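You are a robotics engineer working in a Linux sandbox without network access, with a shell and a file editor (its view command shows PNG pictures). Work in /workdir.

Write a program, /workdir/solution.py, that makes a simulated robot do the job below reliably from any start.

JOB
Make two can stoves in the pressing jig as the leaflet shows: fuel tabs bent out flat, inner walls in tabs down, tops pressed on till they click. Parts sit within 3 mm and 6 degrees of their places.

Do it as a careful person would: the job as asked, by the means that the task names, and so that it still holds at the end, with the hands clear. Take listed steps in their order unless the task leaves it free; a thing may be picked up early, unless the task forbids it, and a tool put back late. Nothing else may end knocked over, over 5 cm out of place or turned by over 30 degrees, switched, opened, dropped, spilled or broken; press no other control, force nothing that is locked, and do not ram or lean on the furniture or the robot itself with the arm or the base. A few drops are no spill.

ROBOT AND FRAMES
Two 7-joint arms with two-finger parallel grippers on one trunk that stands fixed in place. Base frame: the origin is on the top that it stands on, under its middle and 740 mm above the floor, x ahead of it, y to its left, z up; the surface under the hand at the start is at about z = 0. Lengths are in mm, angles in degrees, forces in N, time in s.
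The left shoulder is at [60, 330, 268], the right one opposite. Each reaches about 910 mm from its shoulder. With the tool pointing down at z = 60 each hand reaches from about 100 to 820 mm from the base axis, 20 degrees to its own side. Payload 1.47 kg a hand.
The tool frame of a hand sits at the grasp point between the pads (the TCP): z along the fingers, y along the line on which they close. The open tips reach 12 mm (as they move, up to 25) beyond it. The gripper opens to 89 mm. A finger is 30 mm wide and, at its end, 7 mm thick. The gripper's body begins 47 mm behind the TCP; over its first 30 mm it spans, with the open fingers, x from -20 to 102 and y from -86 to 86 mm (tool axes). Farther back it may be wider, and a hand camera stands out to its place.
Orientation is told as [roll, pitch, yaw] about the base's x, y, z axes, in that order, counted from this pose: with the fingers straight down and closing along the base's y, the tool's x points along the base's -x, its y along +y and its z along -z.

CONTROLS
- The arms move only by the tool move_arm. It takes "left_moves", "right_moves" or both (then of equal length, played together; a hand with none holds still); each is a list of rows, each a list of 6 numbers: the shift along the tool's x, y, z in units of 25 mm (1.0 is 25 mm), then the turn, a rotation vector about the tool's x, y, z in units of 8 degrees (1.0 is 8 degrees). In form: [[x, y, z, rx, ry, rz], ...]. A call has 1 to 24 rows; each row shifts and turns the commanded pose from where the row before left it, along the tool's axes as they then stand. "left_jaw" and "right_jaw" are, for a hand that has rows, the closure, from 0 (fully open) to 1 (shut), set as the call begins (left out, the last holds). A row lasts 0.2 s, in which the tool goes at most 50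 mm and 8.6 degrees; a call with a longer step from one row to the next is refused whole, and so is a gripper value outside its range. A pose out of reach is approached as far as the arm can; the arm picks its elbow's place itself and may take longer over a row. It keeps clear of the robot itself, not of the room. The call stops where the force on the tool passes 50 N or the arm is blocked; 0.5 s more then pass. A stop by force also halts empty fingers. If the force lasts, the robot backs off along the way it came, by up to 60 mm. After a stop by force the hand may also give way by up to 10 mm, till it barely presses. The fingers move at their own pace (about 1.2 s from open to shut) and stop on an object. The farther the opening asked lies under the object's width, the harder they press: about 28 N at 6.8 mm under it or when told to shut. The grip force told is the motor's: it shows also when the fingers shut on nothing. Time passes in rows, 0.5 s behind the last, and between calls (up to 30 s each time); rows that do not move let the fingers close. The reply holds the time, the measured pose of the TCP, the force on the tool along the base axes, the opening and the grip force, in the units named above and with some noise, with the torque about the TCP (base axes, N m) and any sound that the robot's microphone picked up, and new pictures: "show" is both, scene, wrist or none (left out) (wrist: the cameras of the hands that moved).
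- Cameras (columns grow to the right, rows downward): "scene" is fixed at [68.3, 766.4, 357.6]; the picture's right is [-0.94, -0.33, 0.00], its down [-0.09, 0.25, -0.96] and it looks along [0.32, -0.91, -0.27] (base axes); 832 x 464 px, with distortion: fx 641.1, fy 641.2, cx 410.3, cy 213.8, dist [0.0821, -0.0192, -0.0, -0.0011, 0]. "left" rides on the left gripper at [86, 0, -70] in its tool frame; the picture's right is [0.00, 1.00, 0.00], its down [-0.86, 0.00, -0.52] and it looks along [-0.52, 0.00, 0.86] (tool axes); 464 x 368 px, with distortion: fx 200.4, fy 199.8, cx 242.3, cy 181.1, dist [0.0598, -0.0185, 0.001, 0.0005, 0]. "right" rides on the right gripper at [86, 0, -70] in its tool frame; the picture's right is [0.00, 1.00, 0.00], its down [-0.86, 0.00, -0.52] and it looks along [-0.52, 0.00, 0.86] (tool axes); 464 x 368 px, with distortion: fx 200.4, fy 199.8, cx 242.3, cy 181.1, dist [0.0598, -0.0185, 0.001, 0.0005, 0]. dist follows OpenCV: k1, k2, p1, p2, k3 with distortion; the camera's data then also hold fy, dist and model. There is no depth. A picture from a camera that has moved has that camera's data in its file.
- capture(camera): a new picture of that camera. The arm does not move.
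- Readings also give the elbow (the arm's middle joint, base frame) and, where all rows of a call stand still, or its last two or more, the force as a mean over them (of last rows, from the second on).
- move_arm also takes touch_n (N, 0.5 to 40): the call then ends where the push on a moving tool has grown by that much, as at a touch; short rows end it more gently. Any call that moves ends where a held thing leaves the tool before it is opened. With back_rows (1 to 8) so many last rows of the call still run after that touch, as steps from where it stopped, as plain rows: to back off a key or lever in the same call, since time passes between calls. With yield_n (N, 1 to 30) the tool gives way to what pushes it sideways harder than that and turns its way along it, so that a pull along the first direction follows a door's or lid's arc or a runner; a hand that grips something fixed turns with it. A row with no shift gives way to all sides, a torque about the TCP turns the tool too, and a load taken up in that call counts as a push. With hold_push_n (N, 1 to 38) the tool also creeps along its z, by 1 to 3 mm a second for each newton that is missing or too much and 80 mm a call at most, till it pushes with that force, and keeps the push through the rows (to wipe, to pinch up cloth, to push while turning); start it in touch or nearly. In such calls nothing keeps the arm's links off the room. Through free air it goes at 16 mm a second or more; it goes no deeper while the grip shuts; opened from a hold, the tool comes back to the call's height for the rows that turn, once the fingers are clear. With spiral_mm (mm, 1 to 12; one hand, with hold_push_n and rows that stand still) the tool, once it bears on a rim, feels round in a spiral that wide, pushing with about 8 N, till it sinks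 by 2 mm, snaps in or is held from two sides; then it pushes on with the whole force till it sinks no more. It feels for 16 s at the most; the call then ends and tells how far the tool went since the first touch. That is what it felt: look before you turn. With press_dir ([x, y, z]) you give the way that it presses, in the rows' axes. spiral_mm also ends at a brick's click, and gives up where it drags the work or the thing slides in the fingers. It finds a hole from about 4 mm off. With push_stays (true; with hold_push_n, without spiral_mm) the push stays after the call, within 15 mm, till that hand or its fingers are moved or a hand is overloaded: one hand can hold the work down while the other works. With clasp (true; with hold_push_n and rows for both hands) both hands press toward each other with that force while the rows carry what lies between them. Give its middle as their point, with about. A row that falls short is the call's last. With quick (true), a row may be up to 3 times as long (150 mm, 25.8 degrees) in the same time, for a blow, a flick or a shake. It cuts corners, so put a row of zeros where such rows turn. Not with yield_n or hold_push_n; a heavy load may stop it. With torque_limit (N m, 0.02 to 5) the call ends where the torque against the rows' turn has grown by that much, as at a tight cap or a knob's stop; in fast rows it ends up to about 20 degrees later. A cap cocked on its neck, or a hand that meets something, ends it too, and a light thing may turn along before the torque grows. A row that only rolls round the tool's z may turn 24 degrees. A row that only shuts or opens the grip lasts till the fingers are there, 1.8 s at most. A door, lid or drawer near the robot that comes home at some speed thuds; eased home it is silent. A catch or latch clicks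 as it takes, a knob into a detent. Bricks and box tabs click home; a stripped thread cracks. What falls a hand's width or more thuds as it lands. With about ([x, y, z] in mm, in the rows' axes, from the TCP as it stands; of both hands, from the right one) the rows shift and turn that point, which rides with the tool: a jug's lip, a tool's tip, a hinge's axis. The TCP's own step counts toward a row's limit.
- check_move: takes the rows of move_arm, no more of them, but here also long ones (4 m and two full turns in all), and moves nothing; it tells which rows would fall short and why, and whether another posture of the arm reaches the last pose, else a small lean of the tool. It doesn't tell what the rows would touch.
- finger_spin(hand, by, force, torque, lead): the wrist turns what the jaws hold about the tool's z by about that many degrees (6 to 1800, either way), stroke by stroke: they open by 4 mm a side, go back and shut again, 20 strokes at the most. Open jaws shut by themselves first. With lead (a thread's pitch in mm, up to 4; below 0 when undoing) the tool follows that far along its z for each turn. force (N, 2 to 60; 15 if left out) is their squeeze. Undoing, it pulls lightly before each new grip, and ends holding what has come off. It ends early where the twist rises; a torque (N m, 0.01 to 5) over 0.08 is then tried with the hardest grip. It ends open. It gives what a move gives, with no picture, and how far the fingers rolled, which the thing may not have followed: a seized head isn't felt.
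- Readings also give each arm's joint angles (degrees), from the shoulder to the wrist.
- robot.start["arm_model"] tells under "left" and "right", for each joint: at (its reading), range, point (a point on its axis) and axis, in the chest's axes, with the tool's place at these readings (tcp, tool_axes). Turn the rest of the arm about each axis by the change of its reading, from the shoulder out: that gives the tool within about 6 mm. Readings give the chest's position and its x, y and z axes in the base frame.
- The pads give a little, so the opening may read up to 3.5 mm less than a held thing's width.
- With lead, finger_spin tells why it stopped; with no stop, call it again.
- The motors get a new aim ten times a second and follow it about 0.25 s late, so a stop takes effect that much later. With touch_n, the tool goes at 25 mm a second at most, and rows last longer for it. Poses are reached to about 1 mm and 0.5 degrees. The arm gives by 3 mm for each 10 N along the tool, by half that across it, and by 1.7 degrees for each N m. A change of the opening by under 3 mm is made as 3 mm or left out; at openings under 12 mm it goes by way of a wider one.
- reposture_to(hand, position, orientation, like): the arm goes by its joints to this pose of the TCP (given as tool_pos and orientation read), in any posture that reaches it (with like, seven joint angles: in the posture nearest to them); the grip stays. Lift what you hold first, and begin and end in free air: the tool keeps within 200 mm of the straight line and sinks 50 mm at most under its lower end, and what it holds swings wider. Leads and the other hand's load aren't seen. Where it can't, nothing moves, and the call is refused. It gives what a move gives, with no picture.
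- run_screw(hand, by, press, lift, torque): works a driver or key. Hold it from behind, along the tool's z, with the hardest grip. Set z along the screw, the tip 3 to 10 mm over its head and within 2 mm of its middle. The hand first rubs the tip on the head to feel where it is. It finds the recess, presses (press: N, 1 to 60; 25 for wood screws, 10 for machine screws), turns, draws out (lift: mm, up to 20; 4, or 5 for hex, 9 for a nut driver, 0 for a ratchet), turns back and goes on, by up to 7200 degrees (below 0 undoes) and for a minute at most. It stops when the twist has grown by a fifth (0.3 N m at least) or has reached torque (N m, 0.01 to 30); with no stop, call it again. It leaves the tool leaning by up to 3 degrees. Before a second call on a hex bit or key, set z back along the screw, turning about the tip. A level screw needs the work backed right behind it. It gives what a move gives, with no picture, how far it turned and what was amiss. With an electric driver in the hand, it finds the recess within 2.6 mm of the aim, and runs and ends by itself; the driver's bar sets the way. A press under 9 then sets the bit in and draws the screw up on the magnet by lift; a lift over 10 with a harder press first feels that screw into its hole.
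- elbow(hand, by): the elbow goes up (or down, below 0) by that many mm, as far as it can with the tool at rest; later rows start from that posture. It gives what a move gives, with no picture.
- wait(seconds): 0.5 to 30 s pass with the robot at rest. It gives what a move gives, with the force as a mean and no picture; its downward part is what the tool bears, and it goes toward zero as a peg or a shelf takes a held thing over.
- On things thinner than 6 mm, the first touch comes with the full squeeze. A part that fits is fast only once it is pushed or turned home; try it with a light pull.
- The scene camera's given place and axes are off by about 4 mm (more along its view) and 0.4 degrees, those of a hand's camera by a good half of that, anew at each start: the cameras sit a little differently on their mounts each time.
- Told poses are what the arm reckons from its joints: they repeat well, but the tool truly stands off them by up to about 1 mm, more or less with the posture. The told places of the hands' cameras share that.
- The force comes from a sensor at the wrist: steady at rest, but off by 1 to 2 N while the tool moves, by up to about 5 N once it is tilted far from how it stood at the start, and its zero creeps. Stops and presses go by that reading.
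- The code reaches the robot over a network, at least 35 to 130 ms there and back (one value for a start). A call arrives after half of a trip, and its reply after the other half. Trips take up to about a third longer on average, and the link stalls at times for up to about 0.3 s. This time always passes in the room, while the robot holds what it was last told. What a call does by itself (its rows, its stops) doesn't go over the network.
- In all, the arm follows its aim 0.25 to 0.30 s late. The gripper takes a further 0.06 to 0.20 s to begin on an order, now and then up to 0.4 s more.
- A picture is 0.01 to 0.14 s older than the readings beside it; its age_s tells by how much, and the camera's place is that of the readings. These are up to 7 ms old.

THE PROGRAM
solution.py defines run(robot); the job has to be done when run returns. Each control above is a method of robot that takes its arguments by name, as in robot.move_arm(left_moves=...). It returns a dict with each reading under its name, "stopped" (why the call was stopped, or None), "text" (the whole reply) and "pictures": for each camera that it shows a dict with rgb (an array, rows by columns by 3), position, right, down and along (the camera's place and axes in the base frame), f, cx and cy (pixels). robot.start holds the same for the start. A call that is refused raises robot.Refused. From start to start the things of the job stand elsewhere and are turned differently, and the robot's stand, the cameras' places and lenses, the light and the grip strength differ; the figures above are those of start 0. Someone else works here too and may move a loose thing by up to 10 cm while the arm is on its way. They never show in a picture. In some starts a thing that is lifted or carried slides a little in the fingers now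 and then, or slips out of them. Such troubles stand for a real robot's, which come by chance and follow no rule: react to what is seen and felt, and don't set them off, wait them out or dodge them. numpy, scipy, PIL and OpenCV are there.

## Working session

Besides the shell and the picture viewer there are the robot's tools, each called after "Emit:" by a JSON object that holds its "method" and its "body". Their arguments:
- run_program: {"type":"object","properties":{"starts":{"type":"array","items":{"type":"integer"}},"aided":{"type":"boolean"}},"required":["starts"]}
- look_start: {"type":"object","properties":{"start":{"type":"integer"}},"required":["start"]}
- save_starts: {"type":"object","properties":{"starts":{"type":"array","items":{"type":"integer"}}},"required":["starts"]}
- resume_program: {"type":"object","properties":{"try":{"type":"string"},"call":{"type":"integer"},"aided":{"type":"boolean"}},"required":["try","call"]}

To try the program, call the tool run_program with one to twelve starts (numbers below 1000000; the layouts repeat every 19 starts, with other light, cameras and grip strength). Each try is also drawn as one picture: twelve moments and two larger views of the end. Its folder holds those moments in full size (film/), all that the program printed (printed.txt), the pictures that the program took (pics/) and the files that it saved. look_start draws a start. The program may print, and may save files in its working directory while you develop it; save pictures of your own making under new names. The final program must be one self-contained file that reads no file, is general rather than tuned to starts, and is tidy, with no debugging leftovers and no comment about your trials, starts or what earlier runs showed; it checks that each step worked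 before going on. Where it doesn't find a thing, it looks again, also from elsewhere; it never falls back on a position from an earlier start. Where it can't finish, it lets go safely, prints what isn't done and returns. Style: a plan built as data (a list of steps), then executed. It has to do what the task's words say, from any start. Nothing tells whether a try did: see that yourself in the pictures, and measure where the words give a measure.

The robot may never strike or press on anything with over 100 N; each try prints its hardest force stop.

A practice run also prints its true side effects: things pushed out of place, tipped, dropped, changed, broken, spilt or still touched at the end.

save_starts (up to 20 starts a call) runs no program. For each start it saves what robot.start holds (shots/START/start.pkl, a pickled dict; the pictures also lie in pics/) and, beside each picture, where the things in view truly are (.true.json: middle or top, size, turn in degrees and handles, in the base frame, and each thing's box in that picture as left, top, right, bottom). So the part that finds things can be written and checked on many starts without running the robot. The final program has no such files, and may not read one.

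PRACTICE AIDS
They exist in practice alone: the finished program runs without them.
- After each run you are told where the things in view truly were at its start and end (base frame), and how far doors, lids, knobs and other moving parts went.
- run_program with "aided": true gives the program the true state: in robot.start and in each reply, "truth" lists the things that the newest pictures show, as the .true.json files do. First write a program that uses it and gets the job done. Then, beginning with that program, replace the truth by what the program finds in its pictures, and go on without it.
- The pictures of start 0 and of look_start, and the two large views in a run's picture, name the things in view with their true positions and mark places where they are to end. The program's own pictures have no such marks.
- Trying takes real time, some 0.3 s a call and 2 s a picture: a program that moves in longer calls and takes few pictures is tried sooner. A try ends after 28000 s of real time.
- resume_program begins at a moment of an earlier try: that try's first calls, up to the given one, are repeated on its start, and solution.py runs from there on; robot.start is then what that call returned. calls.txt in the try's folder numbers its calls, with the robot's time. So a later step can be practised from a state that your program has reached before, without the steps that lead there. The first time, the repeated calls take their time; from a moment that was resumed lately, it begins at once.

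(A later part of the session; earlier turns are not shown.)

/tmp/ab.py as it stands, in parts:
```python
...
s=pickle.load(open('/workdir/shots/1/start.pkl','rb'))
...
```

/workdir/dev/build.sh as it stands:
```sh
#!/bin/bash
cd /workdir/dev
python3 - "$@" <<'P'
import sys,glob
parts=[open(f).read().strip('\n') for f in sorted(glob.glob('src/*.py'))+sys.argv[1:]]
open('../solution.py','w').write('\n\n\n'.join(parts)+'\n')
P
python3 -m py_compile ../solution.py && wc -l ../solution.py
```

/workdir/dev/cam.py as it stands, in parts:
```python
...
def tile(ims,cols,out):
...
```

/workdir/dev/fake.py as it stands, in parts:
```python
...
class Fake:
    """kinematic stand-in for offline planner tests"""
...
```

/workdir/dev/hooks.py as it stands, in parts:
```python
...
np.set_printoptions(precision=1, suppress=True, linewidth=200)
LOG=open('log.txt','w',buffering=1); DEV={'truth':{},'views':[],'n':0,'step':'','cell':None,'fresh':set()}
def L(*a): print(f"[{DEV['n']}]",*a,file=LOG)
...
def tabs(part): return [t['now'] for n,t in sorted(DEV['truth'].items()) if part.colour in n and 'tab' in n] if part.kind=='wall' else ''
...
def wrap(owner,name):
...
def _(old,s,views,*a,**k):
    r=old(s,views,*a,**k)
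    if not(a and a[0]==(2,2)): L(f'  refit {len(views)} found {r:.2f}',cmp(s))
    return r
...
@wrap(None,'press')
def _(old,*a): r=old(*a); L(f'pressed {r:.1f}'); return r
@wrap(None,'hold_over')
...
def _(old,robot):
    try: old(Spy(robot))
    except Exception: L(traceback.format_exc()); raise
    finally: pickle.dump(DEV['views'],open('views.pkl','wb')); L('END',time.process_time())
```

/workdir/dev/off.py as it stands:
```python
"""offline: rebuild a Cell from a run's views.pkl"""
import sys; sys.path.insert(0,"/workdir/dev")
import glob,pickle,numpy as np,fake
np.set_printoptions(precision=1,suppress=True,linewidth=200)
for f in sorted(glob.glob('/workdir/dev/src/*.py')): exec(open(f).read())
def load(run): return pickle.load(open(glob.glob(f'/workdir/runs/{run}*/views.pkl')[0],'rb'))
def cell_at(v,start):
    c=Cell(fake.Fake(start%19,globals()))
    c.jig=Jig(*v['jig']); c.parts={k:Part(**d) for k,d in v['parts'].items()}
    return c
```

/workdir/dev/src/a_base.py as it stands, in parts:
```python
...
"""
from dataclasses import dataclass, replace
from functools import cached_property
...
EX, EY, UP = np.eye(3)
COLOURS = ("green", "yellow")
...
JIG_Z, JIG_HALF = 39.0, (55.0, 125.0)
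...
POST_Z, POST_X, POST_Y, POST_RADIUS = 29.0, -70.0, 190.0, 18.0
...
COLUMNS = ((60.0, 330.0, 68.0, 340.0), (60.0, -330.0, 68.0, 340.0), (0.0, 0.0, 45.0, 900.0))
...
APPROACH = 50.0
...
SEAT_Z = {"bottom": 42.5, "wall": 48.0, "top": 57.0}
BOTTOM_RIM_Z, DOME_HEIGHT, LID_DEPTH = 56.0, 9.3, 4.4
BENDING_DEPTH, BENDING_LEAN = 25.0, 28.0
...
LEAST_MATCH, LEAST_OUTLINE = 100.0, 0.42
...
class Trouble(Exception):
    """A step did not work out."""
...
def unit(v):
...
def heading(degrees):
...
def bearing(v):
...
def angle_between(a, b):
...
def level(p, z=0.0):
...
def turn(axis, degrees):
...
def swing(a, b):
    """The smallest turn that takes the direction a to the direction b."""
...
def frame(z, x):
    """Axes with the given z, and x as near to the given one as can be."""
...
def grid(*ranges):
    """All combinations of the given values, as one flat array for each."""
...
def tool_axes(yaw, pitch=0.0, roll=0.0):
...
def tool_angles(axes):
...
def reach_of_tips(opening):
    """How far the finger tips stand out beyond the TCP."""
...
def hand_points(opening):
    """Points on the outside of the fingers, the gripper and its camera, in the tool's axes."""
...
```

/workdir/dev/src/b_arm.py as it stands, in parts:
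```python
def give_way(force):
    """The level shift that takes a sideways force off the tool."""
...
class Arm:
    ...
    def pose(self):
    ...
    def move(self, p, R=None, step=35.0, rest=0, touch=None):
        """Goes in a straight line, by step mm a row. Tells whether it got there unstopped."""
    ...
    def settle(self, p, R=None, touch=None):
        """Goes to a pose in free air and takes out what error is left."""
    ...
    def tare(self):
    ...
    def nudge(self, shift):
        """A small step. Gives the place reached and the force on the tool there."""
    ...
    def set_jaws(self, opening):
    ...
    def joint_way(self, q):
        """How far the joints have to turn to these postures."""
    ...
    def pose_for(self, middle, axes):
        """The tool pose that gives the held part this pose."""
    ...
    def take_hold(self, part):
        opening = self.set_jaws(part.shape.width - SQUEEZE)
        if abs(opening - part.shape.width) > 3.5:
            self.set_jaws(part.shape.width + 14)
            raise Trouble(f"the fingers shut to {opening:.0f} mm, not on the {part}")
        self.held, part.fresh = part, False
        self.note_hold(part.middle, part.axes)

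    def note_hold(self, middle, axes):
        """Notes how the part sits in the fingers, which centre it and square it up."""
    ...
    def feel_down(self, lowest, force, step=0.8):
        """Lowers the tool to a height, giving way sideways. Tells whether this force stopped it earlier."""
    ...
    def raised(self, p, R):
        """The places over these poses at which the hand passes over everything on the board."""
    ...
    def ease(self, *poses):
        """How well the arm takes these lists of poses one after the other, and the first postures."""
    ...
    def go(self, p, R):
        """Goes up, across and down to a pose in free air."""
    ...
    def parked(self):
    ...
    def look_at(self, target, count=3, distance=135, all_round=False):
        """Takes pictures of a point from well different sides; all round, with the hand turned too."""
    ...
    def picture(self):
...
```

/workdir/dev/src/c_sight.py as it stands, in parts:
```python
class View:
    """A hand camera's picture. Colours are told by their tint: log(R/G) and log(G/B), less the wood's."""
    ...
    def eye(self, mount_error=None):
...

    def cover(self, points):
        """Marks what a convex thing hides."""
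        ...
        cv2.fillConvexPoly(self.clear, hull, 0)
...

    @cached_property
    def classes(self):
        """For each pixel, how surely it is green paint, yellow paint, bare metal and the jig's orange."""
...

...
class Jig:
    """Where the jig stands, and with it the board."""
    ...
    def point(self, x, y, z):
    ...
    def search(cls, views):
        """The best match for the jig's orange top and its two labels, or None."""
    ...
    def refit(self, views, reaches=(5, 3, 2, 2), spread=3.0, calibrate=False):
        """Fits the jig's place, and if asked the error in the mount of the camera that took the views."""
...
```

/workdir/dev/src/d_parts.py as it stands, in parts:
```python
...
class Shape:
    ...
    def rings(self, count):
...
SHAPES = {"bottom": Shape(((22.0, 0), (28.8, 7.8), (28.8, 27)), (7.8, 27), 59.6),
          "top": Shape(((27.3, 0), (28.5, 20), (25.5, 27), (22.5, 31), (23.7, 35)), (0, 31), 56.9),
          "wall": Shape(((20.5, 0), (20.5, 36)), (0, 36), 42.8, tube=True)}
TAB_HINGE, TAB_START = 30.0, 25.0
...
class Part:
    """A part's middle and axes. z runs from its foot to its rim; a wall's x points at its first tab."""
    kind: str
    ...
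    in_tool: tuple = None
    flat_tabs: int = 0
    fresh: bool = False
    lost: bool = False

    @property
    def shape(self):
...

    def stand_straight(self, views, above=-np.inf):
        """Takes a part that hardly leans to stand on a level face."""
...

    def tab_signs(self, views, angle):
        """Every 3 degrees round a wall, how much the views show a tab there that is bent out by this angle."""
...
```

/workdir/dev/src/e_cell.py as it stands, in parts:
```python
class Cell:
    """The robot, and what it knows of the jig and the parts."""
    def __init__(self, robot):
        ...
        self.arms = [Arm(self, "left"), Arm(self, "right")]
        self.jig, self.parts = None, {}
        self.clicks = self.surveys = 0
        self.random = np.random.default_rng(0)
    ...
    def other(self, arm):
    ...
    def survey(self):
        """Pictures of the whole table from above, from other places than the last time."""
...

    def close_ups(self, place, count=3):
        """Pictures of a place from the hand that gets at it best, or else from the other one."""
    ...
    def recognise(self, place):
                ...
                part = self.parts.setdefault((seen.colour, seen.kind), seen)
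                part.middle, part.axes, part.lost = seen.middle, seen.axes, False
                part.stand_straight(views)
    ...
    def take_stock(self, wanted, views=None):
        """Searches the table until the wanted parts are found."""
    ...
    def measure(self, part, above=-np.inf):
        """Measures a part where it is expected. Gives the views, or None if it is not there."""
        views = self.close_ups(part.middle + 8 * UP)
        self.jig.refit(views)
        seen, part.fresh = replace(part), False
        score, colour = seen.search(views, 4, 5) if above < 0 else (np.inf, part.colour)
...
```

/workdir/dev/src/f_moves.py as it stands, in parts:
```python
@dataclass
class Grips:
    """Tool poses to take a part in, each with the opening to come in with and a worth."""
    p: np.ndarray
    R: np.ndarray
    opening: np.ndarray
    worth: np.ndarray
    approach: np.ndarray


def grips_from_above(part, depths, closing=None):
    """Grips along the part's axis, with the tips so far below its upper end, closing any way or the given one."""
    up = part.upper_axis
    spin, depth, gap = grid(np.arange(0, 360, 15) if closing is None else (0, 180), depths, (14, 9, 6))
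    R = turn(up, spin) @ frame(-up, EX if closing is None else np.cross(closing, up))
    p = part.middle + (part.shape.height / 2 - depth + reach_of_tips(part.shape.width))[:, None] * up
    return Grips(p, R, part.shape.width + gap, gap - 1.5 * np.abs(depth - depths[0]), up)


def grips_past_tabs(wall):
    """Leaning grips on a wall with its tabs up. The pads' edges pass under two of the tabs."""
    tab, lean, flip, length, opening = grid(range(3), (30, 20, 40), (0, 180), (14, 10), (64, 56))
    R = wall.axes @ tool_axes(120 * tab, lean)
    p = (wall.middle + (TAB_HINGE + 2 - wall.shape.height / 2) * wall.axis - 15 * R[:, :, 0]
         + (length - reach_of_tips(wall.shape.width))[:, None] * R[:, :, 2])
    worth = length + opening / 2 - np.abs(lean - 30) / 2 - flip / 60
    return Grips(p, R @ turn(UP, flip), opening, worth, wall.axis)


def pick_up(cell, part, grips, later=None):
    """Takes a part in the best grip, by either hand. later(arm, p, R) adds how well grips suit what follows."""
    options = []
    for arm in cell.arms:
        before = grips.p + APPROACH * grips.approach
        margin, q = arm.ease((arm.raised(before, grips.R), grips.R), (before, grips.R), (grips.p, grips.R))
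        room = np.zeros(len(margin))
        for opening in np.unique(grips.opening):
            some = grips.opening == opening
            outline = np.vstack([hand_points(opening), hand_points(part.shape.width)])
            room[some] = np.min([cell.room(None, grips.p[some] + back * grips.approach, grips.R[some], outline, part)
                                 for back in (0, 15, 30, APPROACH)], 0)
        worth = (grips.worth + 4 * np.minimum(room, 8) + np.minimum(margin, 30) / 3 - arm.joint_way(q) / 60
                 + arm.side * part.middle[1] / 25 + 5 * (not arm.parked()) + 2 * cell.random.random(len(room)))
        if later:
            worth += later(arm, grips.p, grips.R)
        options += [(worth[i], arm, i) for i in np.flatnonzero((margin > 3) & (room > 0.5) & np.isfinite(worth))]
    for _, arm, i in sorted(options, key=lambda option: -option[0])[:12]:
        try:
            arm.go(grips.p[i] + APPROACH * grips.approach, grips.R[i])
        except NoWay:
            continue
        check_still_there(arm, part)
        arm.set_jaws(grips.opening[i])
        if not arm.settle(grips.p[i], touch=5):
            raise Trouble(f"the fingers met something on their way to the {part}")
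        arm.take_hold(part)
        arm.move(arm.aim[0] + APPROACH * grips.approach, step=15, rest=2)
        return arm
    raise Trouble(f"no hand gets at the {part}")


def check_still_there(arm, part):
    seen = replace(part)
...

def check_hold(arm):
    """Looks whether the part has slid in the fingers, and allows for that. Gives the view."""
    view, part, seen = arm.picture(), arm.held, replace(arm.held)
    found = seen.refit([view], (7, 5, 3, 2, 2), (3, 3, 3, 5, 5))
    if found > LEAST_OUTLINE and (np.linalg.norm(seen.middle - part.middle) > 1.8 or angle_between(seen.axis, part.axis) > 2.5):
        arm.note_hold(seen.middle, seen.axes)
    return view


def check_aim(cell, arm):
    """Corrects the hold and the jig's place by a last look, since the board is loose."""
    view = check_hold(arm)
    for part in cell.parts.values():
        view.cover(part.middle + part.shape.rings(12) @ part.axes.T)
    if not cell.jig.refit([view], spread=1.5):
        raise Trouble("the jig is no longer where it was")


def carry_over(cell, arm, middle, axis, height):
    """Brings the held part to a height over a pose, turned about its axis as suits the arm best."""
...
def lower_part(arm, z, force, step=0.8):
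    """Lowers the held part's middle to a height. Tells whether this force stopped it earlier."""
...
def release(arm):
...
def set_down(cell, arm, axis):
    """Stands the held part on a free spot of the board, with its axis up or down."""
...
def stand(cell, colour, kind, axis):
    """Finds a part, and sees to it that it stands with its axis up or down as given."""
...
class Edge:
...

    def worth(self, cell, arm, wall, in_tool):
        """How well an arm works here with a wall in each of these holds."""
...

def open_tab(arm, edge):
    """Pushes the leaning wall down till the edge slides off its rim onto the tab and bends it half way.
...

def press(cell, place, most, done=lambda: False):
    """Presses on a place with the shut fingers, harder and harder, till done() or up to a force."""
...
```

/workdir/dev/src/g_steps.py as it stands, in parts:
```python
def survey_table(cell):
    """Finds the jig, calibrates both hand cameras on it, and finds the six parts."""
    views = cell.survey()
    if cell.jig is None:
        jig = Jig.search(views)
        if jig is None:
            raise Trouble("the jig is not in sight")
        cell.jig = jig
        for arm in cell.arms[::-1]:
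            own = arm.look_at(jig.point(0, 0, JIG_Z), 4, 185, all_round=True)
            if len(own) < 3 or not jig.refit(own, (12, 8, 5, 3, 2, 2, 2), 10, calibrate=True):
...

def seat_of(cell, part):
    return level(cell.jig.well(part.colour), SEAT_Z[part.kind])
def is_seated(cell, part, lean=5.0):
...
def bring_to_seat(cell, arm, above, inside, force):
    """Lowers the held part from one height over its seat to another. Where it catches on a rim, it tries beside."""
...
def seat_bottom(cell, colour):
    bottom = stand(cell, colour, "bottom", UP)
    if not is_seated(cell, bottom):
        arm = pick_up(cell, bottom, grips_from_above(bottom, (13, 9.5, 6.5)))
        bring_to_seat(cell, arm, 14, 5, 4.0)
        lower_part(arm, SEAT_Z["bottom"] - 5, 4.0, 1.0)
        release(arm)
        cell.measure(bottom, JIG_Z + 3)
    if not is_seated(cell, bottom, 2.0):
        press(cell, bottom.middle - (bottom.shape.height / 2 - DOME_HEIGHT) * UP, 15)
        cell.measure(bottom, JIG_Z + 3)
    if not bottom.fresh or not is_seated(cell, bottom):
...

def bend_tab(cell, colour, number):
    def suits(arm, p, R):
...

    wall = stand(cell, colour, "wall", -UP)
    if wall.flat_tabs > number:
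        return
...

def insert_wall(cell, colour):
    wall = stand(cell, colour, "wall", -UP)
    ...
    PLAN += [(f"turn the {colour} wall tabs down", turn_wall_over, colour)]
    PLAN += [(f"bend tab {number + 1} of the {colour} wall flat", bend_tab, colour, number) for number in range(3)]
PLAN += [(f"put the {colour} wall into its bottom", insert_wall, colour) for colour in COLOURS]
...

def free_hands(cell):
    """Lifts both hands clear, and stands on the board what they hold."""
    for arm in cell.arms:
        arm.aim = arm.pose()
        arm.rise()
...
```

```bash
cd /workdir/dev; python3 - <<'E'
exec(open('/workdir/dev/ed.py').read()) if False else None
open('ed.py','w').write('''def sub(f,a,b,n=1):
    f='/workdir/dev/'+f; s=open(f).read(); assert s.count(a)>=1,(f,a); open(f,'w').write(s.replace(a,b,n))
def cut(f,start,end,new):
    f='/workdir/dev/'+f; s=open(f).read(); i=s.index(start); j=s.index(end,i+1) if end else len(s); open(f,'w').write(s[:i]+new+s[j:])
''')
exec(open('ed.py').read())
cut('src/f_moves.py','def grips_past_tabs(','def check_still_there(','''def grips_past_tabs(wall):
    """Leaning grips on a wall with its tabs up. The pads' edges pass under two of the tabs."""
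    tab, spin, lean, flip, length, opening = grid(range(3), (0, -10, 10), (30, 20, 12, 40), (0, 180), (14, 10), (64, 56, 51))
    R = wall.axes @ tool_axes(120 * tab + spin, lean)
    crossing = TAB_HINGE + 2 - np.abs(spin) / 10 + 6 * (lean < 15) * (spin == 0)
    p = (wall.middle + (crossing - wall.shape.height / 2)[:, None] * wall.axis - 15 * R[:, :, 0]
         + (length + 8 * (lean < 15) - reach_of_tips(wall.shape.width))[:, None] * R[:, :, 2])
    worth = length + np.minimum(opening, 60) * 1.5 - np.abs(lean - 30) ** 2 / 20 - np.abs(spin) - flip / 60
    return Grips(p, R @ turn(UP, flip), opening, worth, wall.axis)


def rank_grips(cell, part, grips, later):
    """The grips that a hand gets to, as (arm, index), the best first."""
    room = np.zeros(len(grips.p))
    for opening in np.unique(grips.opening):
        some = grips.opening == opening
        outline = np.vstack([hand_points(opening), hand_points(part.shape.width)])
        room[some] = np.min([cell.room(None, grips.p[some] + back * grips.approach, grips.R[some], outline, part)
                             for back in (0, 15, 30, APPROACH)], 0)
    free = np.flatnonzero(room > 0)
    p, R, options = grips.p[free], grips.R[free], []
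    for arm in cell.arms if len(free) else ():
        before = p + APPROACH * grips.approach
        margin, q = arm.ease((arm.raised(before, R), R), (before, R), (p, R))
        worth = (grips.worth[free] + 4 * np.minimum(room[free], 7) + np.minimum(margin, 30) / 3 - arm.joint_way(q) / 60
                 + arm.side * part.middle[1] / 25 + 5 * (not arm.parked()) + (later(arm, p, R) if later else 0))
        for hand, axes in part.failed_grips:
            worth -= 25 * (hand is arm) * (np.abs(R - axes).max((1, 2)) < 0.25)
        options += [(worth[i], arm, free[i]) for i in np.flatnonzero((margin > 3) & np.isfinite(worth))]
    return [option[1:] for option in sorted(options, key=lambda option: -option[0])]


def pick_up(cell, part, grips, later=None):
    """Takes a part in the best grip, by either hand. later(arm, p, R) adds how well grips suit what follows."""
    for _ in range(8):
        options = rank_grips(cell, part, grips, later)
        if not options:
            break
        arm, i = options[0]
        part.failed_grips += ((arm, grips.R[i]),)
        try:
            arm.go(grips.p[i] + APPROACH * grips.approach, grips.R[i])
        except NoWay:
            continue
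        check_still_there(arm, part)
        arm.set_jaws(grips.opening[i])
        if not arm.settle(grips.p[i], touch=5):
            raise Trouble(f"the fingers met something on their way to the {part}")
        arm.take_hold(part)
        arm.move(arm.aim[0] + APPROACH * grips.approach, step=15, rest=2)
        part.failed_grips = ()
        return arm
    raise Trouble(f"no hand gets at the {part}")


''')
sub('src/d_parts.py',"    flat_tabs: int = 0\n","    failed_grips: tuple = ()\n    flat_tabs: int = 0\n")
E
cat > cover.py <<'E'
exec(open('/workdir/dev/off.py').read())
import time
rng=np.random.default_rng(int(sys.argv[1])); c=Cell(fake.Fake(0,globals())); bad=0; N=int(sys.argv[2]); t=time.time(); rooms=[]
for n in range(N):
    c.jig=Jig(np.array([rng.choice([335,335,285]),rng.choice([-155,-105,-55,-5,45]),0.]),0.,1)
    side=rng.choice([-1,1]); d=rng.choice([39.5,rng.uniform(39.5,102)],p=[.3,.7])
    pos=c.jig.point(POST_X,side*POST_Y,27.)+d*heading(rng.uniform(150,210)); axes=turn(UP,rng.uniform(0,120))
    out=c.jig.middle[0]-150-pos[0]
    if out>20: pos[2]=18
    elif out>0: tilt=np.degrees(np.arcsin(min(9/(out+21),.4))); axes=turn(EY,-tilt)@axes; pos[2]=18*np.cos(np.radians(tilt))+21.4*np.sin(np.radians(tilt))
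    if min(np.hypot(pos[0]-x,pos[1]-y)-r for x,y,r,h in COLUMNS)<25: continue
    w=Part('wall','green',pos,axes); c.parts={('green','wall'):w}
    g=grips_past_tabs(w); o=rank_grips(c,w,g,None)
    if not o: bad+=1; print('NONE',c.jig.middle[:2],pos,round(d),round(bearing(axes[:,0])),round(angle_between(w.axis,UP)))
    else:
        a,i=o[0]; rooms.append((c.room(None,g.p[i][None],g.R[i][None],hand_points(g.opening[i]),w)[0],g.opening[i],angle_between(-g.R[i][:,2],w.axis)))
r=np.array(rooms); print(bad,'of',N,time.time()-t,'room<2:',(r[:,0]<2).sum(),'open',np.unique(r[:,1],return_counts=True),'lean',np.unique(r[:,2].round(),return_counts=True))
E
python3 cover.py 0 150
```

```text
NONE [335.  45.] [225.8 254.1  27. ] 44 41 0
NONE [ 285. -105.] [ 175.7 -298.6   27. ] 40 66 0
NONE [285.  45.] [175.5 233.9  27. ] 40 63 0
NONE [285.  45.] [ 178.4 -159.9   27. ] 40 76 0
NONE [ 335. -105.] [ 215.1 -287.8   27. ] 50 40 0
NONE [ 285. -105.] [ 160.8 -299.8   27. ] 54 57 0
NONE [285.  45.] [179.5 217.6  27. ] 40 53 0
NONE [335. -55.] [ 225.8 -239.8   27. ] 40 57 0
NONE [ 335. -105.] [ 229.4 -312.1   27. ] 40 50 0
NONE [285.  -5.] [167.3 176.5  27. ] 48 52 0
NONE [285.  -5.] [ 160.4 -196.5   27. ] 55 56 0
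NONE [ 335. -105.] [ 227.5 -307.5   27. ] 40 54 0
NONE [335.  45.] [226.4 243.5  27. ] 40 48 0
NONE [335.  45.] [227.1 246.2  27. ] 40 54 0
NONE [335. -55.] [ 225.6 -247.5   27. ] 40 72 0
NONE [335.  45.] [228.  248.7  27. ] 40 42 0
NONE [285.  -5.] [ 171.5 -187.    27. ] 44 68 0
17 of 150 75.3618700504303 room<2: 3 open (array([51., 56., 64.]), array([  3,   3, 125])) lean (array([12., 20., 30., 40.]), array([12, 40, 73,  6]))
```

```bash
cd /workdir/dev; python3 - <<'E'
exec(open('ed.py').read())
cut('src/f_moves.py','def grips_past_tabs(','def rank_grips(','''def grips_past_tabs(wall):
    """Grips on a wall with its tabs up. They lean if they can, so that the pads' edges pass well under two tabs."""
    attitudes = np.array([(lean, spin) for lean in (30, 20, 40) for spin in (0, -10, 10)] + [(12, 0), (6, 0), (0, 0)])
    tab, attitude, flip, length, opening = grid(range(3), range(len(attitudes)), (0, 180), (18, 13), (64, 56, 51))
    lean, spin = attitudes[attitude].T
    R = wall.axes @ tool_axes(120 * tab + spin, lean)
    past_axis = np.interp(lean, (0, 20, 40), (3.5, -1, -3.5)) - np.abs(spin) / 10
    edge = wall.middle + wall.shape.height / 2 * wall.axis + past_axis[:, None] * unit(np.cross(R[:, :, 1], -wall.axis))
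    p = edge - 15 * R[:, :, 0] + (length - reach_of_tips(wall.shape.width))[:, None] * R[:, :, 2]
    worth = length + np.minimum(opening, 60) * 1.5 - (lean - 30) ** 2 / 20 - np.abs(spin) - flip / 60
    return Grips(p, R @ turn(UP, flip), opening, worth, wall.axis)


''')
E
cat > /tmp/a.py <<'E'
exec(open('/workdir/dev/off.py').read())
w=Part('wall','g',np.array([0,0,18.]),np.eye(3)); g=grips_past_tabs(w)
for i in (0,9*12,11*12): print(g.p[i],tool_angles(g.R[i]),g.R[i][:,0],g.R[i][:,2], g.p[i]+15*g.R[i][:,0]+23.7*g.R[i][:,2])
E
python3 /tmp/a.py; python3 cover.py 0 150
```

```text
[18.1  0.  33.5] [ 0. 30.  0.] [-0.9  0.   0.5] [-0.5  0.  -0.9] [-6.7  0.  20.4]
[15.1  0.  38.5] [ 0. 12.  0.] [-1.   0.   0.2] [-0.2  0.  -1. ] [-4.5  0.  18.4]
[11.5  0.  41.7] [0. 0. 0.] [-1.  0.  0.] [ 0.  0. -1.] [-3.5  0.  18. ]
NONE [ 285. -105.] [ 175.7 -298.6   27. ] 40 66 0
NONE [ 285. -105.] [ 160.8 -299.8   27. ] 54 57 0
NONE [285.  -5.] [ 160.4 -196.5   27. ] 55 56 0
3 of 150 78.98671340942383 room<2: 9 open (array([51., 56., 64.]), array([  3,   2, 140])) lean (array([ 0.,  6., 12., 20., 30., 40.]), array([ 3,  8,  7, 45, 73,  9]))
```

```bash
cd /workdir; awk -F'[][]' '$2>=175 && $2<=260' runs/028_start4/log.txt | grep -v "refit\|pic with" | cut -c1-130 | head -60
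```

```text
[175]    nudge [ 0. -0. -1.] at [334.8 111.1  66.8] F [-0.4 -1.1  2.5] M [30. 80. 10.] [334.6 111.1  45.1]
[176]    nudge [-0.1 -0.3 -1. ] at [334.8 111.1  66.8] F [-0.9 -2.2  4.7] M [ 60. 110.  20.] [334.6 111.1  45.1]
[190] jig True 3 right shift [0.2 0.1] err [0.3 0.8] yaw 0.04 
[190] measure True green bottom at [334.7 111.5  43.8] tilt 2.8 | err [ 0.7  0.5 -0.2] true tilt 3 
[198]    nudge [ 0.  0. -1.] at [335.6 111.5  68. ] F [-0.1 -0.1 -0. ] M [ 10. -80.  10.] None
[199]    nudge [-0. -0. -1.] at [335.7 110.7  66.9] F [ 0. -0.  0.] M [ 10. -50.  10.] None
[200]    nudge [ 0. -0. -1.] at [335.7 110.8  67. ] F [0.1 0.  0. ] M [-10. -40.  10.] None
[201]    nudge [ 0.  0. -1.] at [335.8 110.6  66. ] F [ 0.   0.  -0.1] M [ 10. -80.  10.] None
[202]    nudge [ 0.  0. -1.] at [335.7 110.9  64.8] F [ 0.   0.  -0.1] M [ 10. -70.  10.] None
[203]    nudge [ 0.  0. -1.] at [336.  110.8  64.2] F [ 0.1 -0.1  1.1] M [ 20. -90.  10.] None
[204]    nudge [ 0. -0. -1.] at [335.7 111.   64.1] F [-0.7  0.5  4.9] M [ 40. -10.   0.] None
[205]    nudge [-0.1  0.1 -1. ] at [335.8 110.9  64. ] F [-2.   1.6  7.9] M [ 50.  20. -20.] None
[206]    nudge [-0.6  0.5 -1. ] at [335.7 111.   64. ] F [-0.8  0.7  8.8] M [40.  0.  0.] None
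[207]    nudge [-0.2  0.2 -1. ] at [335.8 110.9  64. ] F [-1.6  1.3 11.2] M [ 50.  30. -10.] None
[208]    nudge [-0.5  0.4 -1. ] at [335.7 111.   63.9] F [-0.8  0.7 12.2] M [ 20.   0. -10.] None
[209]    nudge [-0.2  0.2 -1. ] at [335.7 111.   63.9] F [-1.5  1.3 14.6] M [ 40.  50. -20.] None
[210]    nudge [-0.4  0.4 -1. ] at [335.8 110.9  63.9] F [-2.4  2.  17.2] M [ 50.  70. -10.] None
[211]    nudge [-0.8  0.7  2. ] at [335.7 111.1  64. ] F [ 1.1 -0.8 10.7] M [-10. -10.  10.] None
[212]    nudge [ 0.3 -0.2  2. ] at [335.5 111.3  64.1] F [ 2.7 -2.2  5.6] M [ -40. -100.   20.] None
[213]    nudge [ 0.9 -0.8  2. ] at [335.2 111.2  64.3] F [ 1.5 -0.5  3.3] M [-10. -80.  10.] None
[214] pressed 17.2
[227] jig True 3 left shift [ 0.  -0.9] err [ 0.3 -0.1] yaw 0.08 
[227] measure True green bottom at [334.5 110.4  43.6] tilt 3.8 | err [-0.5 -0.6 -0.4] true tilt 3 
[227] ===== seat the yellow bottom in its well 296.1
[240] jig True 3 left shift [-0.   0.1] err [ 0.3 -0. ] yaw -0.06 
[240] measure True yellow bottom at [441.4 136.9  22.4] tilt 0.0 | err [ 0.4 -0.1 -0.6] true tilt 0 
[247] hold left yellow bottom 59.6 rpy [-0. -0. 15.] [-0.1 -0.  21.9] [  26.3   11.3    0.5  137.8    0.    30.9 -138.2]
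[252] SLID [-1.7  0.   1.6] 2.1deg yellow bottom at [336.7 -19.5  89.9] tilt 2.2 | err [ 1.7  1.5 -2.1] true tilt 0
[252] jig True 1 left shift [ 0.  -0.6] err [ 0.3 -0.6] yaw 0.08 
[253] held over [335.4 -20.6  71.6] last seen [334.0, -21.0, 74.0]
[256] held over [335.8 -21.1  56.8] last seen [334.0, -22.0, 59.0]
[257]    nudge [ 0.  -0.  -1.2] at [334.9 -21.3  79.3] F [ 0. -0. -0.] M [ 10. -20.   0.] [335.7 -21.1  55.8]
[258]    nudge [ 0.  -0.  -1.2] at [334.9 -21.1  78.2] F [0.1 0.  0.1] M [ 10. -30.   0.] [335.7 -20.9  54.7]
[259]    nudge [ 0.   0.  -1.2] at [335.  -21.5  76.1] F [0.1 0.  0.2] M [  0. -20.  10.] [335.8 -21.3  52.6]
[260]    nudge [ 0.   0.  -1.2] at [334.8 -21.3  75.1] F [ 0.1 -0.   0.2] M [ 10. -20.  10.] [335.6 -21.1  51.6]
```

```bash
cd /workdir/dev
python3 - <<'E'
exec(open('ed.py').read())
# sight
sub('src/c_sight.py','''    @cached_property
    def classes(self):''','''    def without(self, parts):
        """This view with what the parts hide left out."""
        view = copy(self)
        view.clear = self.clear.copy()
        for part in parts:
            view.cover(part.middle + part.shape.rings(12) @ part.axes.T)
        return view

    @cached_property
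    def classes(self):''')
sub('src/a_base.py','from dataclasses','from copy import copy\nfrom dataclasses')
cut('src/d_parts.py','    def stand_straight(','    def tab_signs(','''    def line_up(self, views, axis, within, above=-np.inf):
        """Takes a part that hardly leans from a direction to be in line with it."""
        if angle_between(self.axis, axis) < within:
            self.axes = swing(self.axis, axis) @ self.axes
            self.refit(views, (3, 2, 2), (2, 2, 2, 0.01, 0.01), above)

    def stand_straight(self, views):
        self.line_up(views, np.sign(self.axis[2]) * UP, 5)

    def find_tabs(self, views, expected=None):
        """Turns a wall's axes to its tabs, near to the expected axes if there are any."""
        options, worths = [], []
        for flip in (0, 180):
            wall = replace(self, axes=self.axes @ turn(EX, flip))
            signs = np.maximum(wall.tab_signs(views, TAB_START), wall.tab_signs(views, 90))
            worths.append(sum(np.roll(signs, -40 * k) for k in range(3)))
            options.append(wall.axes @ turn(UP, np.arange(0, 360, 3)))
        options, worths = np.vstack(options), np.concatenate(worths)
        if expected is not None:
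            worths -= (np.degrees(Rotation.from_matrix(expected.T @ options).magnitude()) / 30) ** 2
        self.axes = options[worths.argmax()]

''')
# cell
sub('src/e_cell.py',"        self.jig, self.parts = None, {}\n","        self.jig, self.jig_in_doubt, self.parts = None, True, {}\n")
sub('src/e_cell.py','''    def close_ups(''','''    def find_jig(self, views):
        """Finds the jig in a survey, and calibrates both hand cameras on its outline."""
        self.jig = Jig.search(views) or self.jig
        if self.jig is None:
            raise Trouble("the jig is not in sight")
        for arm in self.arms[::-1]:
            own = arm.look_at(self.jig.point(0, 0, JIG_Z), 4, 185, all_round=True)
            if len(own) < 3 or not self.refit_jig(own, (12, 8, 5, 3, 2, 2, 2), 10, calibrate=True):
                raise Trouble("the jig's outline does not fit the pictures")
        self.jig_in_doubt = False

    def refit_jig(self, views, *settings, **options):
        return self.jig.refit([view.without(self.parts.values()) for view in views], *settings, **options)

    def close_ups(''')
sub('src/e_cell.py',"part.middle, part.axes, part.lost = seen.middle, seen.axes, False","part.middle, part.axes, part.lost, part.flat_tabs = seen.middle, seen.axes, False, 0")
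sub('src/e_cell.py',"        self.jig.refit(views)\n","        if np.linalg.norm((part.middle - self.jig.middle)[:2]) < 100:\n            self.refit_jig(views)\n")
# moves
cut('src/f_moves.py','def check_hold(','def carry_over(','''def check_hold(arm):
    """Looks whether the part has slid in the fingers, and allows for that. Gives the view."""
    view, part, seen = arm.picture(), arm.held, replace(arm.held)
    if seen.refit([view], (7, 5, 3, 2), (3, 3, 3, 4, 4)) > LEAST_OUTLINE:
        seen.line_up([view], part.axis, 4.5)
        if np.linalg.norm(seen.middle - part.middle) > 1.8 or angle_between(seen.axis, part.axis) > 1:
            arm.note_hold(seen.middle, seen.axes)
    return view


def check_aim(cell, arm):
    """Corrects the hold and the jig's place by a last look, since the board is loose."""
    if not cell.refit_jig([check_hold(arm)], spread=1.5):
        cell.jig_in_doubt = True
        raise Trouble("the jig is no longer where it was")


''')
cut('src/f_moves.py','@dataclass\nclass Edge','    def worth(','''@dataclass
class Edge:
    """The middle of one of the jig's long edges, where a tab is bent."""
    point: np.ndarray
    inward: np.ndarray

    @classmethod
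    def of(cls, jig, side):
        return cls(jig.point(side * JIG_HALF[0], 0, JIG_Z), -side * jig.axes[:, 0])

    def wall_pose(self, wall, over, up, lean):
        """The wall's pose, leaning away from the jig, with its rim at the next tab so far over the edge and above it."""
        tilt = turn(np.cross(self.inward, UP), lean)
        axis, outward = tilt @ -UP, tilt @ self.inward
        middle = self.point + over * self.inward + up * UP - (axis * wall.shape.height + outward * wall.shape.width) / 2
        return middle, frame(axis, outward) @ turn(UP, -120 * wall.flat_tabs)

    def tool_pose(self, arm, over, up, lean=0.0):
        return arm.pose_for(*self.wall_pose(arm.held, over, up, lean))

    def offset(self, arm, lean=0.0):
        """How far the held wall's rim stands over the edge and above it, by reckoning."""
        return np.array([self.inward, UP]) @ (arm.pose()[0] - self.tool_pose(arm, 0, 0, lean)[0])

''')
cut('src/f_moves.py','def open_tab(','def press(','''def touch_with_rim(arm, edge, over, lean=0.0):
    """Lowers the wall till its rim meets the jig. Gives the height at which it does, by reckoning."""
    arm.move(*edge.tool_pose(arm, over, 12, lean))
    arm.settle(*edge.tool_pose(arm, over, 4 if lean else 2.5, lean))
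    arm.tare()
    if arm.pose()[0][2] > arm.aim[0][2] + 1 or not arm.feel_down(edge.tool_pose(arm, over, -5, lean)[0][2], 1.5, 1.2):
        raise Trouble("the wall's rim did not meet the jig where it should")
    return edge.offset(arm, lean)[1]


def open_tab(arm, edge):
    """Pushes the leaning wall down till the edge slides off its rim onto the tab and bends it half way.

    Gives how far the rim then stands over the edge by reckoning, where in truth it has just cleared it.
    """
    touch_with_rim(arm, edge, 3.5, BENDING_LEAN)
    first_touch = arm.pose()[0]
    for count in range(45):
        force, push = arm.force(), min(8.5 + 0.3 * max(count - 12, 0), 16)
        sunk, over = (arm.pose()[0] - first_touch) @ arm.held.axis, edge.offset(arm, BENDING_LEAN)[0]
        if sunk > 4.0:
            arm.move(*edge.tool_pose(arm, over - 1, 12, BENDING_LEAN), step=6)
            return over
        if abs(over) > 7:
            break
        down = np.clip((push - force[2]) * 0.35, -1, 1.5 if sunk < 1.5 else 0.8)
        out = np.clip((-force @ edge.inward - (0.2 if sunk < 1.5 else 1.0)) * 0.4, -0.7, 0.7)
        arm.nudge(-down * UP - out * edge.inward)
    raise Trouble("the jig's edge did not catch the tab")


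def press_tab(arm, edge, over, rim):
    """Lowers the upright wall along the jig's side till the opened tab lies flat on the jig's top.

    Gives the height that the rim got down to, by reckoning.
    """
    arm.move(*edge.tool_pose(arm, over + 8, rim + 2))
    arm.settle(*edge.tool_pose(arm, over, rim + 1.5))
    arm.nudge(-3 * UP)
    for _ in range(8):
        if -arm.force() @ edge.inward > 1.0 or arm.force()[2] > 2.5:
            break
        arm.nudge(0.8 * edge.inward)
    depth, bending = rim - edge.offset(arm)[1], 6.0
    for _ in range(24):
        force, before = arm.force(), depth
        if depth > 6.5 or force[2] > (7 if depth < 1.2 else 14 if depth < 5.2 else bending + 3.5):
            break
        against_side = -force @ edge.inward
        arm.nudge(0.4 * (int(against_side < 1.0) - int(against_side > 3.0)) * edge.inward - 0.8 * UP)
        depth = rim - edge.offset(arm)[1]
        if before + 0.4 < depth < 5.4 and force[2] > 2:
            bending = arm.force()[2]
    push = arm.force()[2]
    arm.move(*edge.tool_pose(arm, edge.offset(arm)[0] - 1.5, 12), step=6)
    if push < 3 or depth < 1.2:
        raise Trouble("the jig's top did not meet the tab")
    return rim - depth


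def flatten_tab(arm, edge, over):
    """Presses the opened tab till it lies flat, which shows in how far the rim gets below the jig's top."""
    rim = touch_with_rim(arm, edge, over + 6)
    over += rim * np.sin(np.radians(BENDING_LEAN)) - 2.0
    for _ in range(3):
        lowest, rim_before = press_tab(arm, edge, over, rim), rim
        rim = touch_with_rim(arm, edge, over + 8)
        if min(rim, rim_before) - lowest > 5.3:
            return arm.move(arm.aim[0] + 30 * UP, step=10)
    raise Trouble("the tab does not go flat")


''')
cut('src/f_moves.py','def press(',None,'''def press(cell, place, most, done=lambda: False, drag=None):
    """Presses on a place with the shut fingers, till done() or up to a force, and then drags it if asked to."""
    arm = max(cell.arms, key=lambda arm: arm.side * place[1])
    R = tool_axes(np.arange(0, 360, 15))
    p = np.tile(place + reach_of_tips(0) * UP, (len(R), 1))
    margin, q = arm.ease((arm.raised(p, R), R), (p, R))
    best = np.argmax(np.minimum(margin, 40) - arm.joint_way(q) / 15 + cell.random.random(len(R)))
    arm.go(p[best] + APPROACH * UP, R[best])
    arm.set_jaws(0)
    if not arm.settle(p[best] + 4 * UP, touch=4):
        arm.move(arm.aim[0] + 3 * UP, rest=2)
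    arm.tare()
    for _ in range(60):
        force = arm.force()
        if done() or force[2] > most or arm.pose()[0][2] < p[best, 2] - 8:
            break
        arm.nudge(give_way(force) - (0.0 if np.linalg.norm(force[:2]) > 3 else 1.0) * UP)
    push = arm.force()[2]
    if drag is not None:
        arm.nudge(drag)
    while arm.force()[2] > 4 and arm.aim[0][2] < p[best, 2] + 15:
        arm.nudge(give_way(arm.force()) + 2 * UP)
    arm.move(arm.aim[0] + APPROACH * UP, step=12)
    return push
''')
# steps
cut('src/g_steps.py','def survey_table(','def seat_of(','''def survey_table(cell):
    views = cell.survey()
    if cell.jig_in_doubt:
        cell.find_jig(views)
    cell.take_stock([(colour, kind) for colour in COLOURS for kind in SHAPES], views)
    for part in cell.parts.values():
        part.fresh = False


''')
sub('src/g_steps.py','''    if not is_seated(cell, bottom, 2.0):
        press(cell, bottom.middle - (bottom.shape.height / 2 - DOME_HEIGHT) * UP, 15)
''','''    if bottom.fresh and not is_seated(cell, bottom, 1.8):
        press(cell, bottom.middle - (bottom.shape.height / 2 - DOME_HEIGHT) * UP, 4, drag=4.5 * unit(level(bottom.axis)))
''')
sub('src/g_steps.py','''    if not is_seated(cell, bottom):
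        arm = pick_up(cell, bottom, grips_from_above(bottom, (13, 9.5, 6.5)))
        bring_to_seat(cell, arm, 14, 5, 4.0)
        lower_part(arm, SEAT_Z["bottom"] - 5, 4.0, 1.0)
        release(arm)
        cell.measure(bottom, JIG_Z + 3)
''','''    if not is_seated(cell, bottom):
        arm = pick_up(cell, bottom, grips_from_above(bottom, (13, 9.5, 6.5)))
        bring_to_seat(cell, arm, 14, 5, 4.0)
        lower_part(arm, SEAT_Z["bottom"] - 5, 3.0, 1.0)
        release(arm)
    cell.measure(bottom, JIG_Z + 3)
''')
cut('src/g_steps.py','def bend_tab(','def insert_wall(','''def bend_next_tab(cell, wall):
    """Takes the wall with a finger in line with the tab, bends the tab on an edge of the jig and sets the wall down."""
    def suits(arm, p, R):
        hold = ((wall.middle - p)[:, None] @ R)[:, 0], np.swapaxes(R, 1, 2) @ wall.axes
        return np.max([Edge.of(cell.jig, side).worth(cell, arm, wall, hold) for side in (-1, 1)], 0)

    arm = pick_up(cell, wall, grips_from_above(wall, (BENDING_DEPTH,), wall.tab(wall.flat_tabs)), suits)
    hold = wall.in_tool[0][None], wall.in_tool[1][None]
    side = max((-1, 1), key=lambda side: Edge.of(cell.jig, side).worth(cell, arm, wall, hold)[0])
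    arm.go(*Edge.of(cell.jig, side).tool_pose(arm, 3, 45, BENDING_LEAN))
    check_aim(cell, arm)
    edge = Edge.of(cell.jig, side)
    flatten_tab(arm, edge, open_tab(arm, edge))
    wall.flat_tabs += 1
    set_down(cell, arm, -UP)


def bend_tabs(cell, colour, count):
    """Sees to it that so many of the wall's tabs are flat. A wall that was lost from sight has all done again."""
    for _ in range(6):
        wall = stand(cell, colour, "wall", -UP)
        if wall.flat_tabs >= count:
            wall.fresh = True
            return wall
        bend_next_tab(cell, wall)
    raise Trouble(f"the tabs of the {wall} are not all flat")


''')
sub('src/g_steps.py','''    wall = stand(cell, colour, "wall", -UP)
    arm = pick_up(cell, wall, grips_from_above(wall, (9,)))''','''    wall = bend_tabs(cell, colour, 3)
    arm = pick_up(cell, wall, grips_from_above(wall, (9,)))''')
sub('src/g_steps.py','''(f"bend tab {number + 1} of the {colour} wall flat", bend_tab, colour, number) for number in range(3)]''','''(f"bend tab {number} of the {colour} wall flat", bend_tabs, colour, number) for number in (1, 2, 3)]''')
sub('src/g_steps.py','''                free_hands(cell)
            step(''','''                free_hands(cell)
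            if cell.jig_in_doubt and cell.parts:
                cell.find_jig(cell.survey())
            step(''')
sub('hooks.py',"def _(old,*a): r=old(*a); L(f'pressed {r:.1f}'); return r","def _(old,*a,**k): r=old(*a,**k); L(f'pressed {r:.1f}'); return r\n@wrap(None,'press_tab')\ndef _(old,arm,e,over,rim): r=old(arm,e,over,rim); L(f'press_tab over {over:.1f} rim {rim:.1f} depth {rim-r:.1f}'); return r\n@wrap(None,'touch_with_rim')\ndef _(old,*a): r=old(*a); L(f'rim {r:.1f}'); return r")
sub('hooks.py',"if not(a and a[0]==(2,2))","if not(a and a[0]==(3,2,2))")
sub('hooks.py',"L('END',time.process_time())","L('END',time.process_time(),time.time()-T0)")
sub('hooks.py',"LOG=open(","T0=time.time(); LOG=open(")
E
cat > /tmp/a.py <<'E'
exec(open('/workdir/dev/off.py').read())
import types,itertools
def mkview(v):
    arm=types.SimpleNamespace(name=v['arm'],mount_error=v['mount'],wood_tint=v['wood'])
    return View(dict(v['pic'],rgb=cv2.imdecode(v['jpg'],1)),arm,v['pose'],v['opening'])
# tab finding without expectation on triples of close-ups
for run in ('027','028_start1','028_start4'):
    V=load(run)
    for i in range(2,len(V)-1):
        T=V[i-2:i+1]; nx=V[i+1]
        if any(v['held'] for v in T): continue
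        for k,d in nx['parts'].items():
            if k[1]!='wall': continue
            old=V[i]['parts'].get(k)
            if old is not None and np.allclose(old['middle'],d['middle']) or nx['held']: continue
            w=Part(**d); t=V[i]['truth'].get(k[0]+' inner wall'); vs=[mkview(v) for v in T]
            if np.linalg.norm(w.middle-t['centre'])>4: continue
            w.find_tabs(vs); print(run,V[i]['n'],k[0],t['tilt'],round(angle_between(w.axis,UP)),round((bearing(w.axes[:,0])-t['yaw']+98.6*np.sign(w.axis[2])+60)%120-60),end=' | ')
    print()
E
python3 /tmp/a.py; ./build.sh hooks.py
```

```text
027 125 yellow 0 0 -2 | 027 192 green 0 0 1 | 027 330 green 0 0 1 | 027 375 green 180 180 2 | 027 454 green 180 180 2 | 027 571 green 180 180 4 | 027 668 green 180 180 4 | 027 682 yellow 0 0 1 | 
028_start1 125 yellow 0 0 1 | 028_start1 137 green 0 0 1 | 028_start1 330 green 0 0 1 | 028_start1 373 green 180 180 -2 | 028_start1 463 green 180 180 -1 | 028_start1 556 green 180 180 0 | 028_start1 649 yellow 0 0 -2 | 028_start1 689 yellow 180 180 2 | 028_start1 781 yellow 180 180 -1 | 028_start1 862 yellow 180 180 2 | 028_start1 939 green 180 180 -3 | 028_start1 987 green 180 180 3 | 028_start1 999 yellow 180 180 -1 | 028_start1 1049 yellow 180 178 -1 | 
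028_start4 122 green 0 0 -3 | 028_start4 135 yellow 0 0 -2 | 028_start4 295 green 0 0 0 | 028_start4 307 green 0 0 0 | 028_start4 319 green 0 0 0 | 
1614 ../solution.py
```

```bash
cd /workdir/dev; python3 - <<'E'
exec(open('ed.py').read())
sub('src/b_arm.py',"        self.held, part.fresh = part, False\n","        for other in self.cell.parts.values():\n            other.fresh = False\n        self.held = part\n")
E
./build.sh hooks.py
cat > rep.sh <<'E'
#!/bin/bash
# short report of runs matching $1
for d in /workdir/runs/$1*; do echo "## $(basename $d)"; grep -E "TROUBLE|REFUSED|STOP|SLID|HEARD|Traceback|Error|END|SURVEY|measure False|pressed" $d/log.txt | cut -c1-${2:-170}; done
E
chmod +x rep.sh
```

```text
1616 ../solution.py
```

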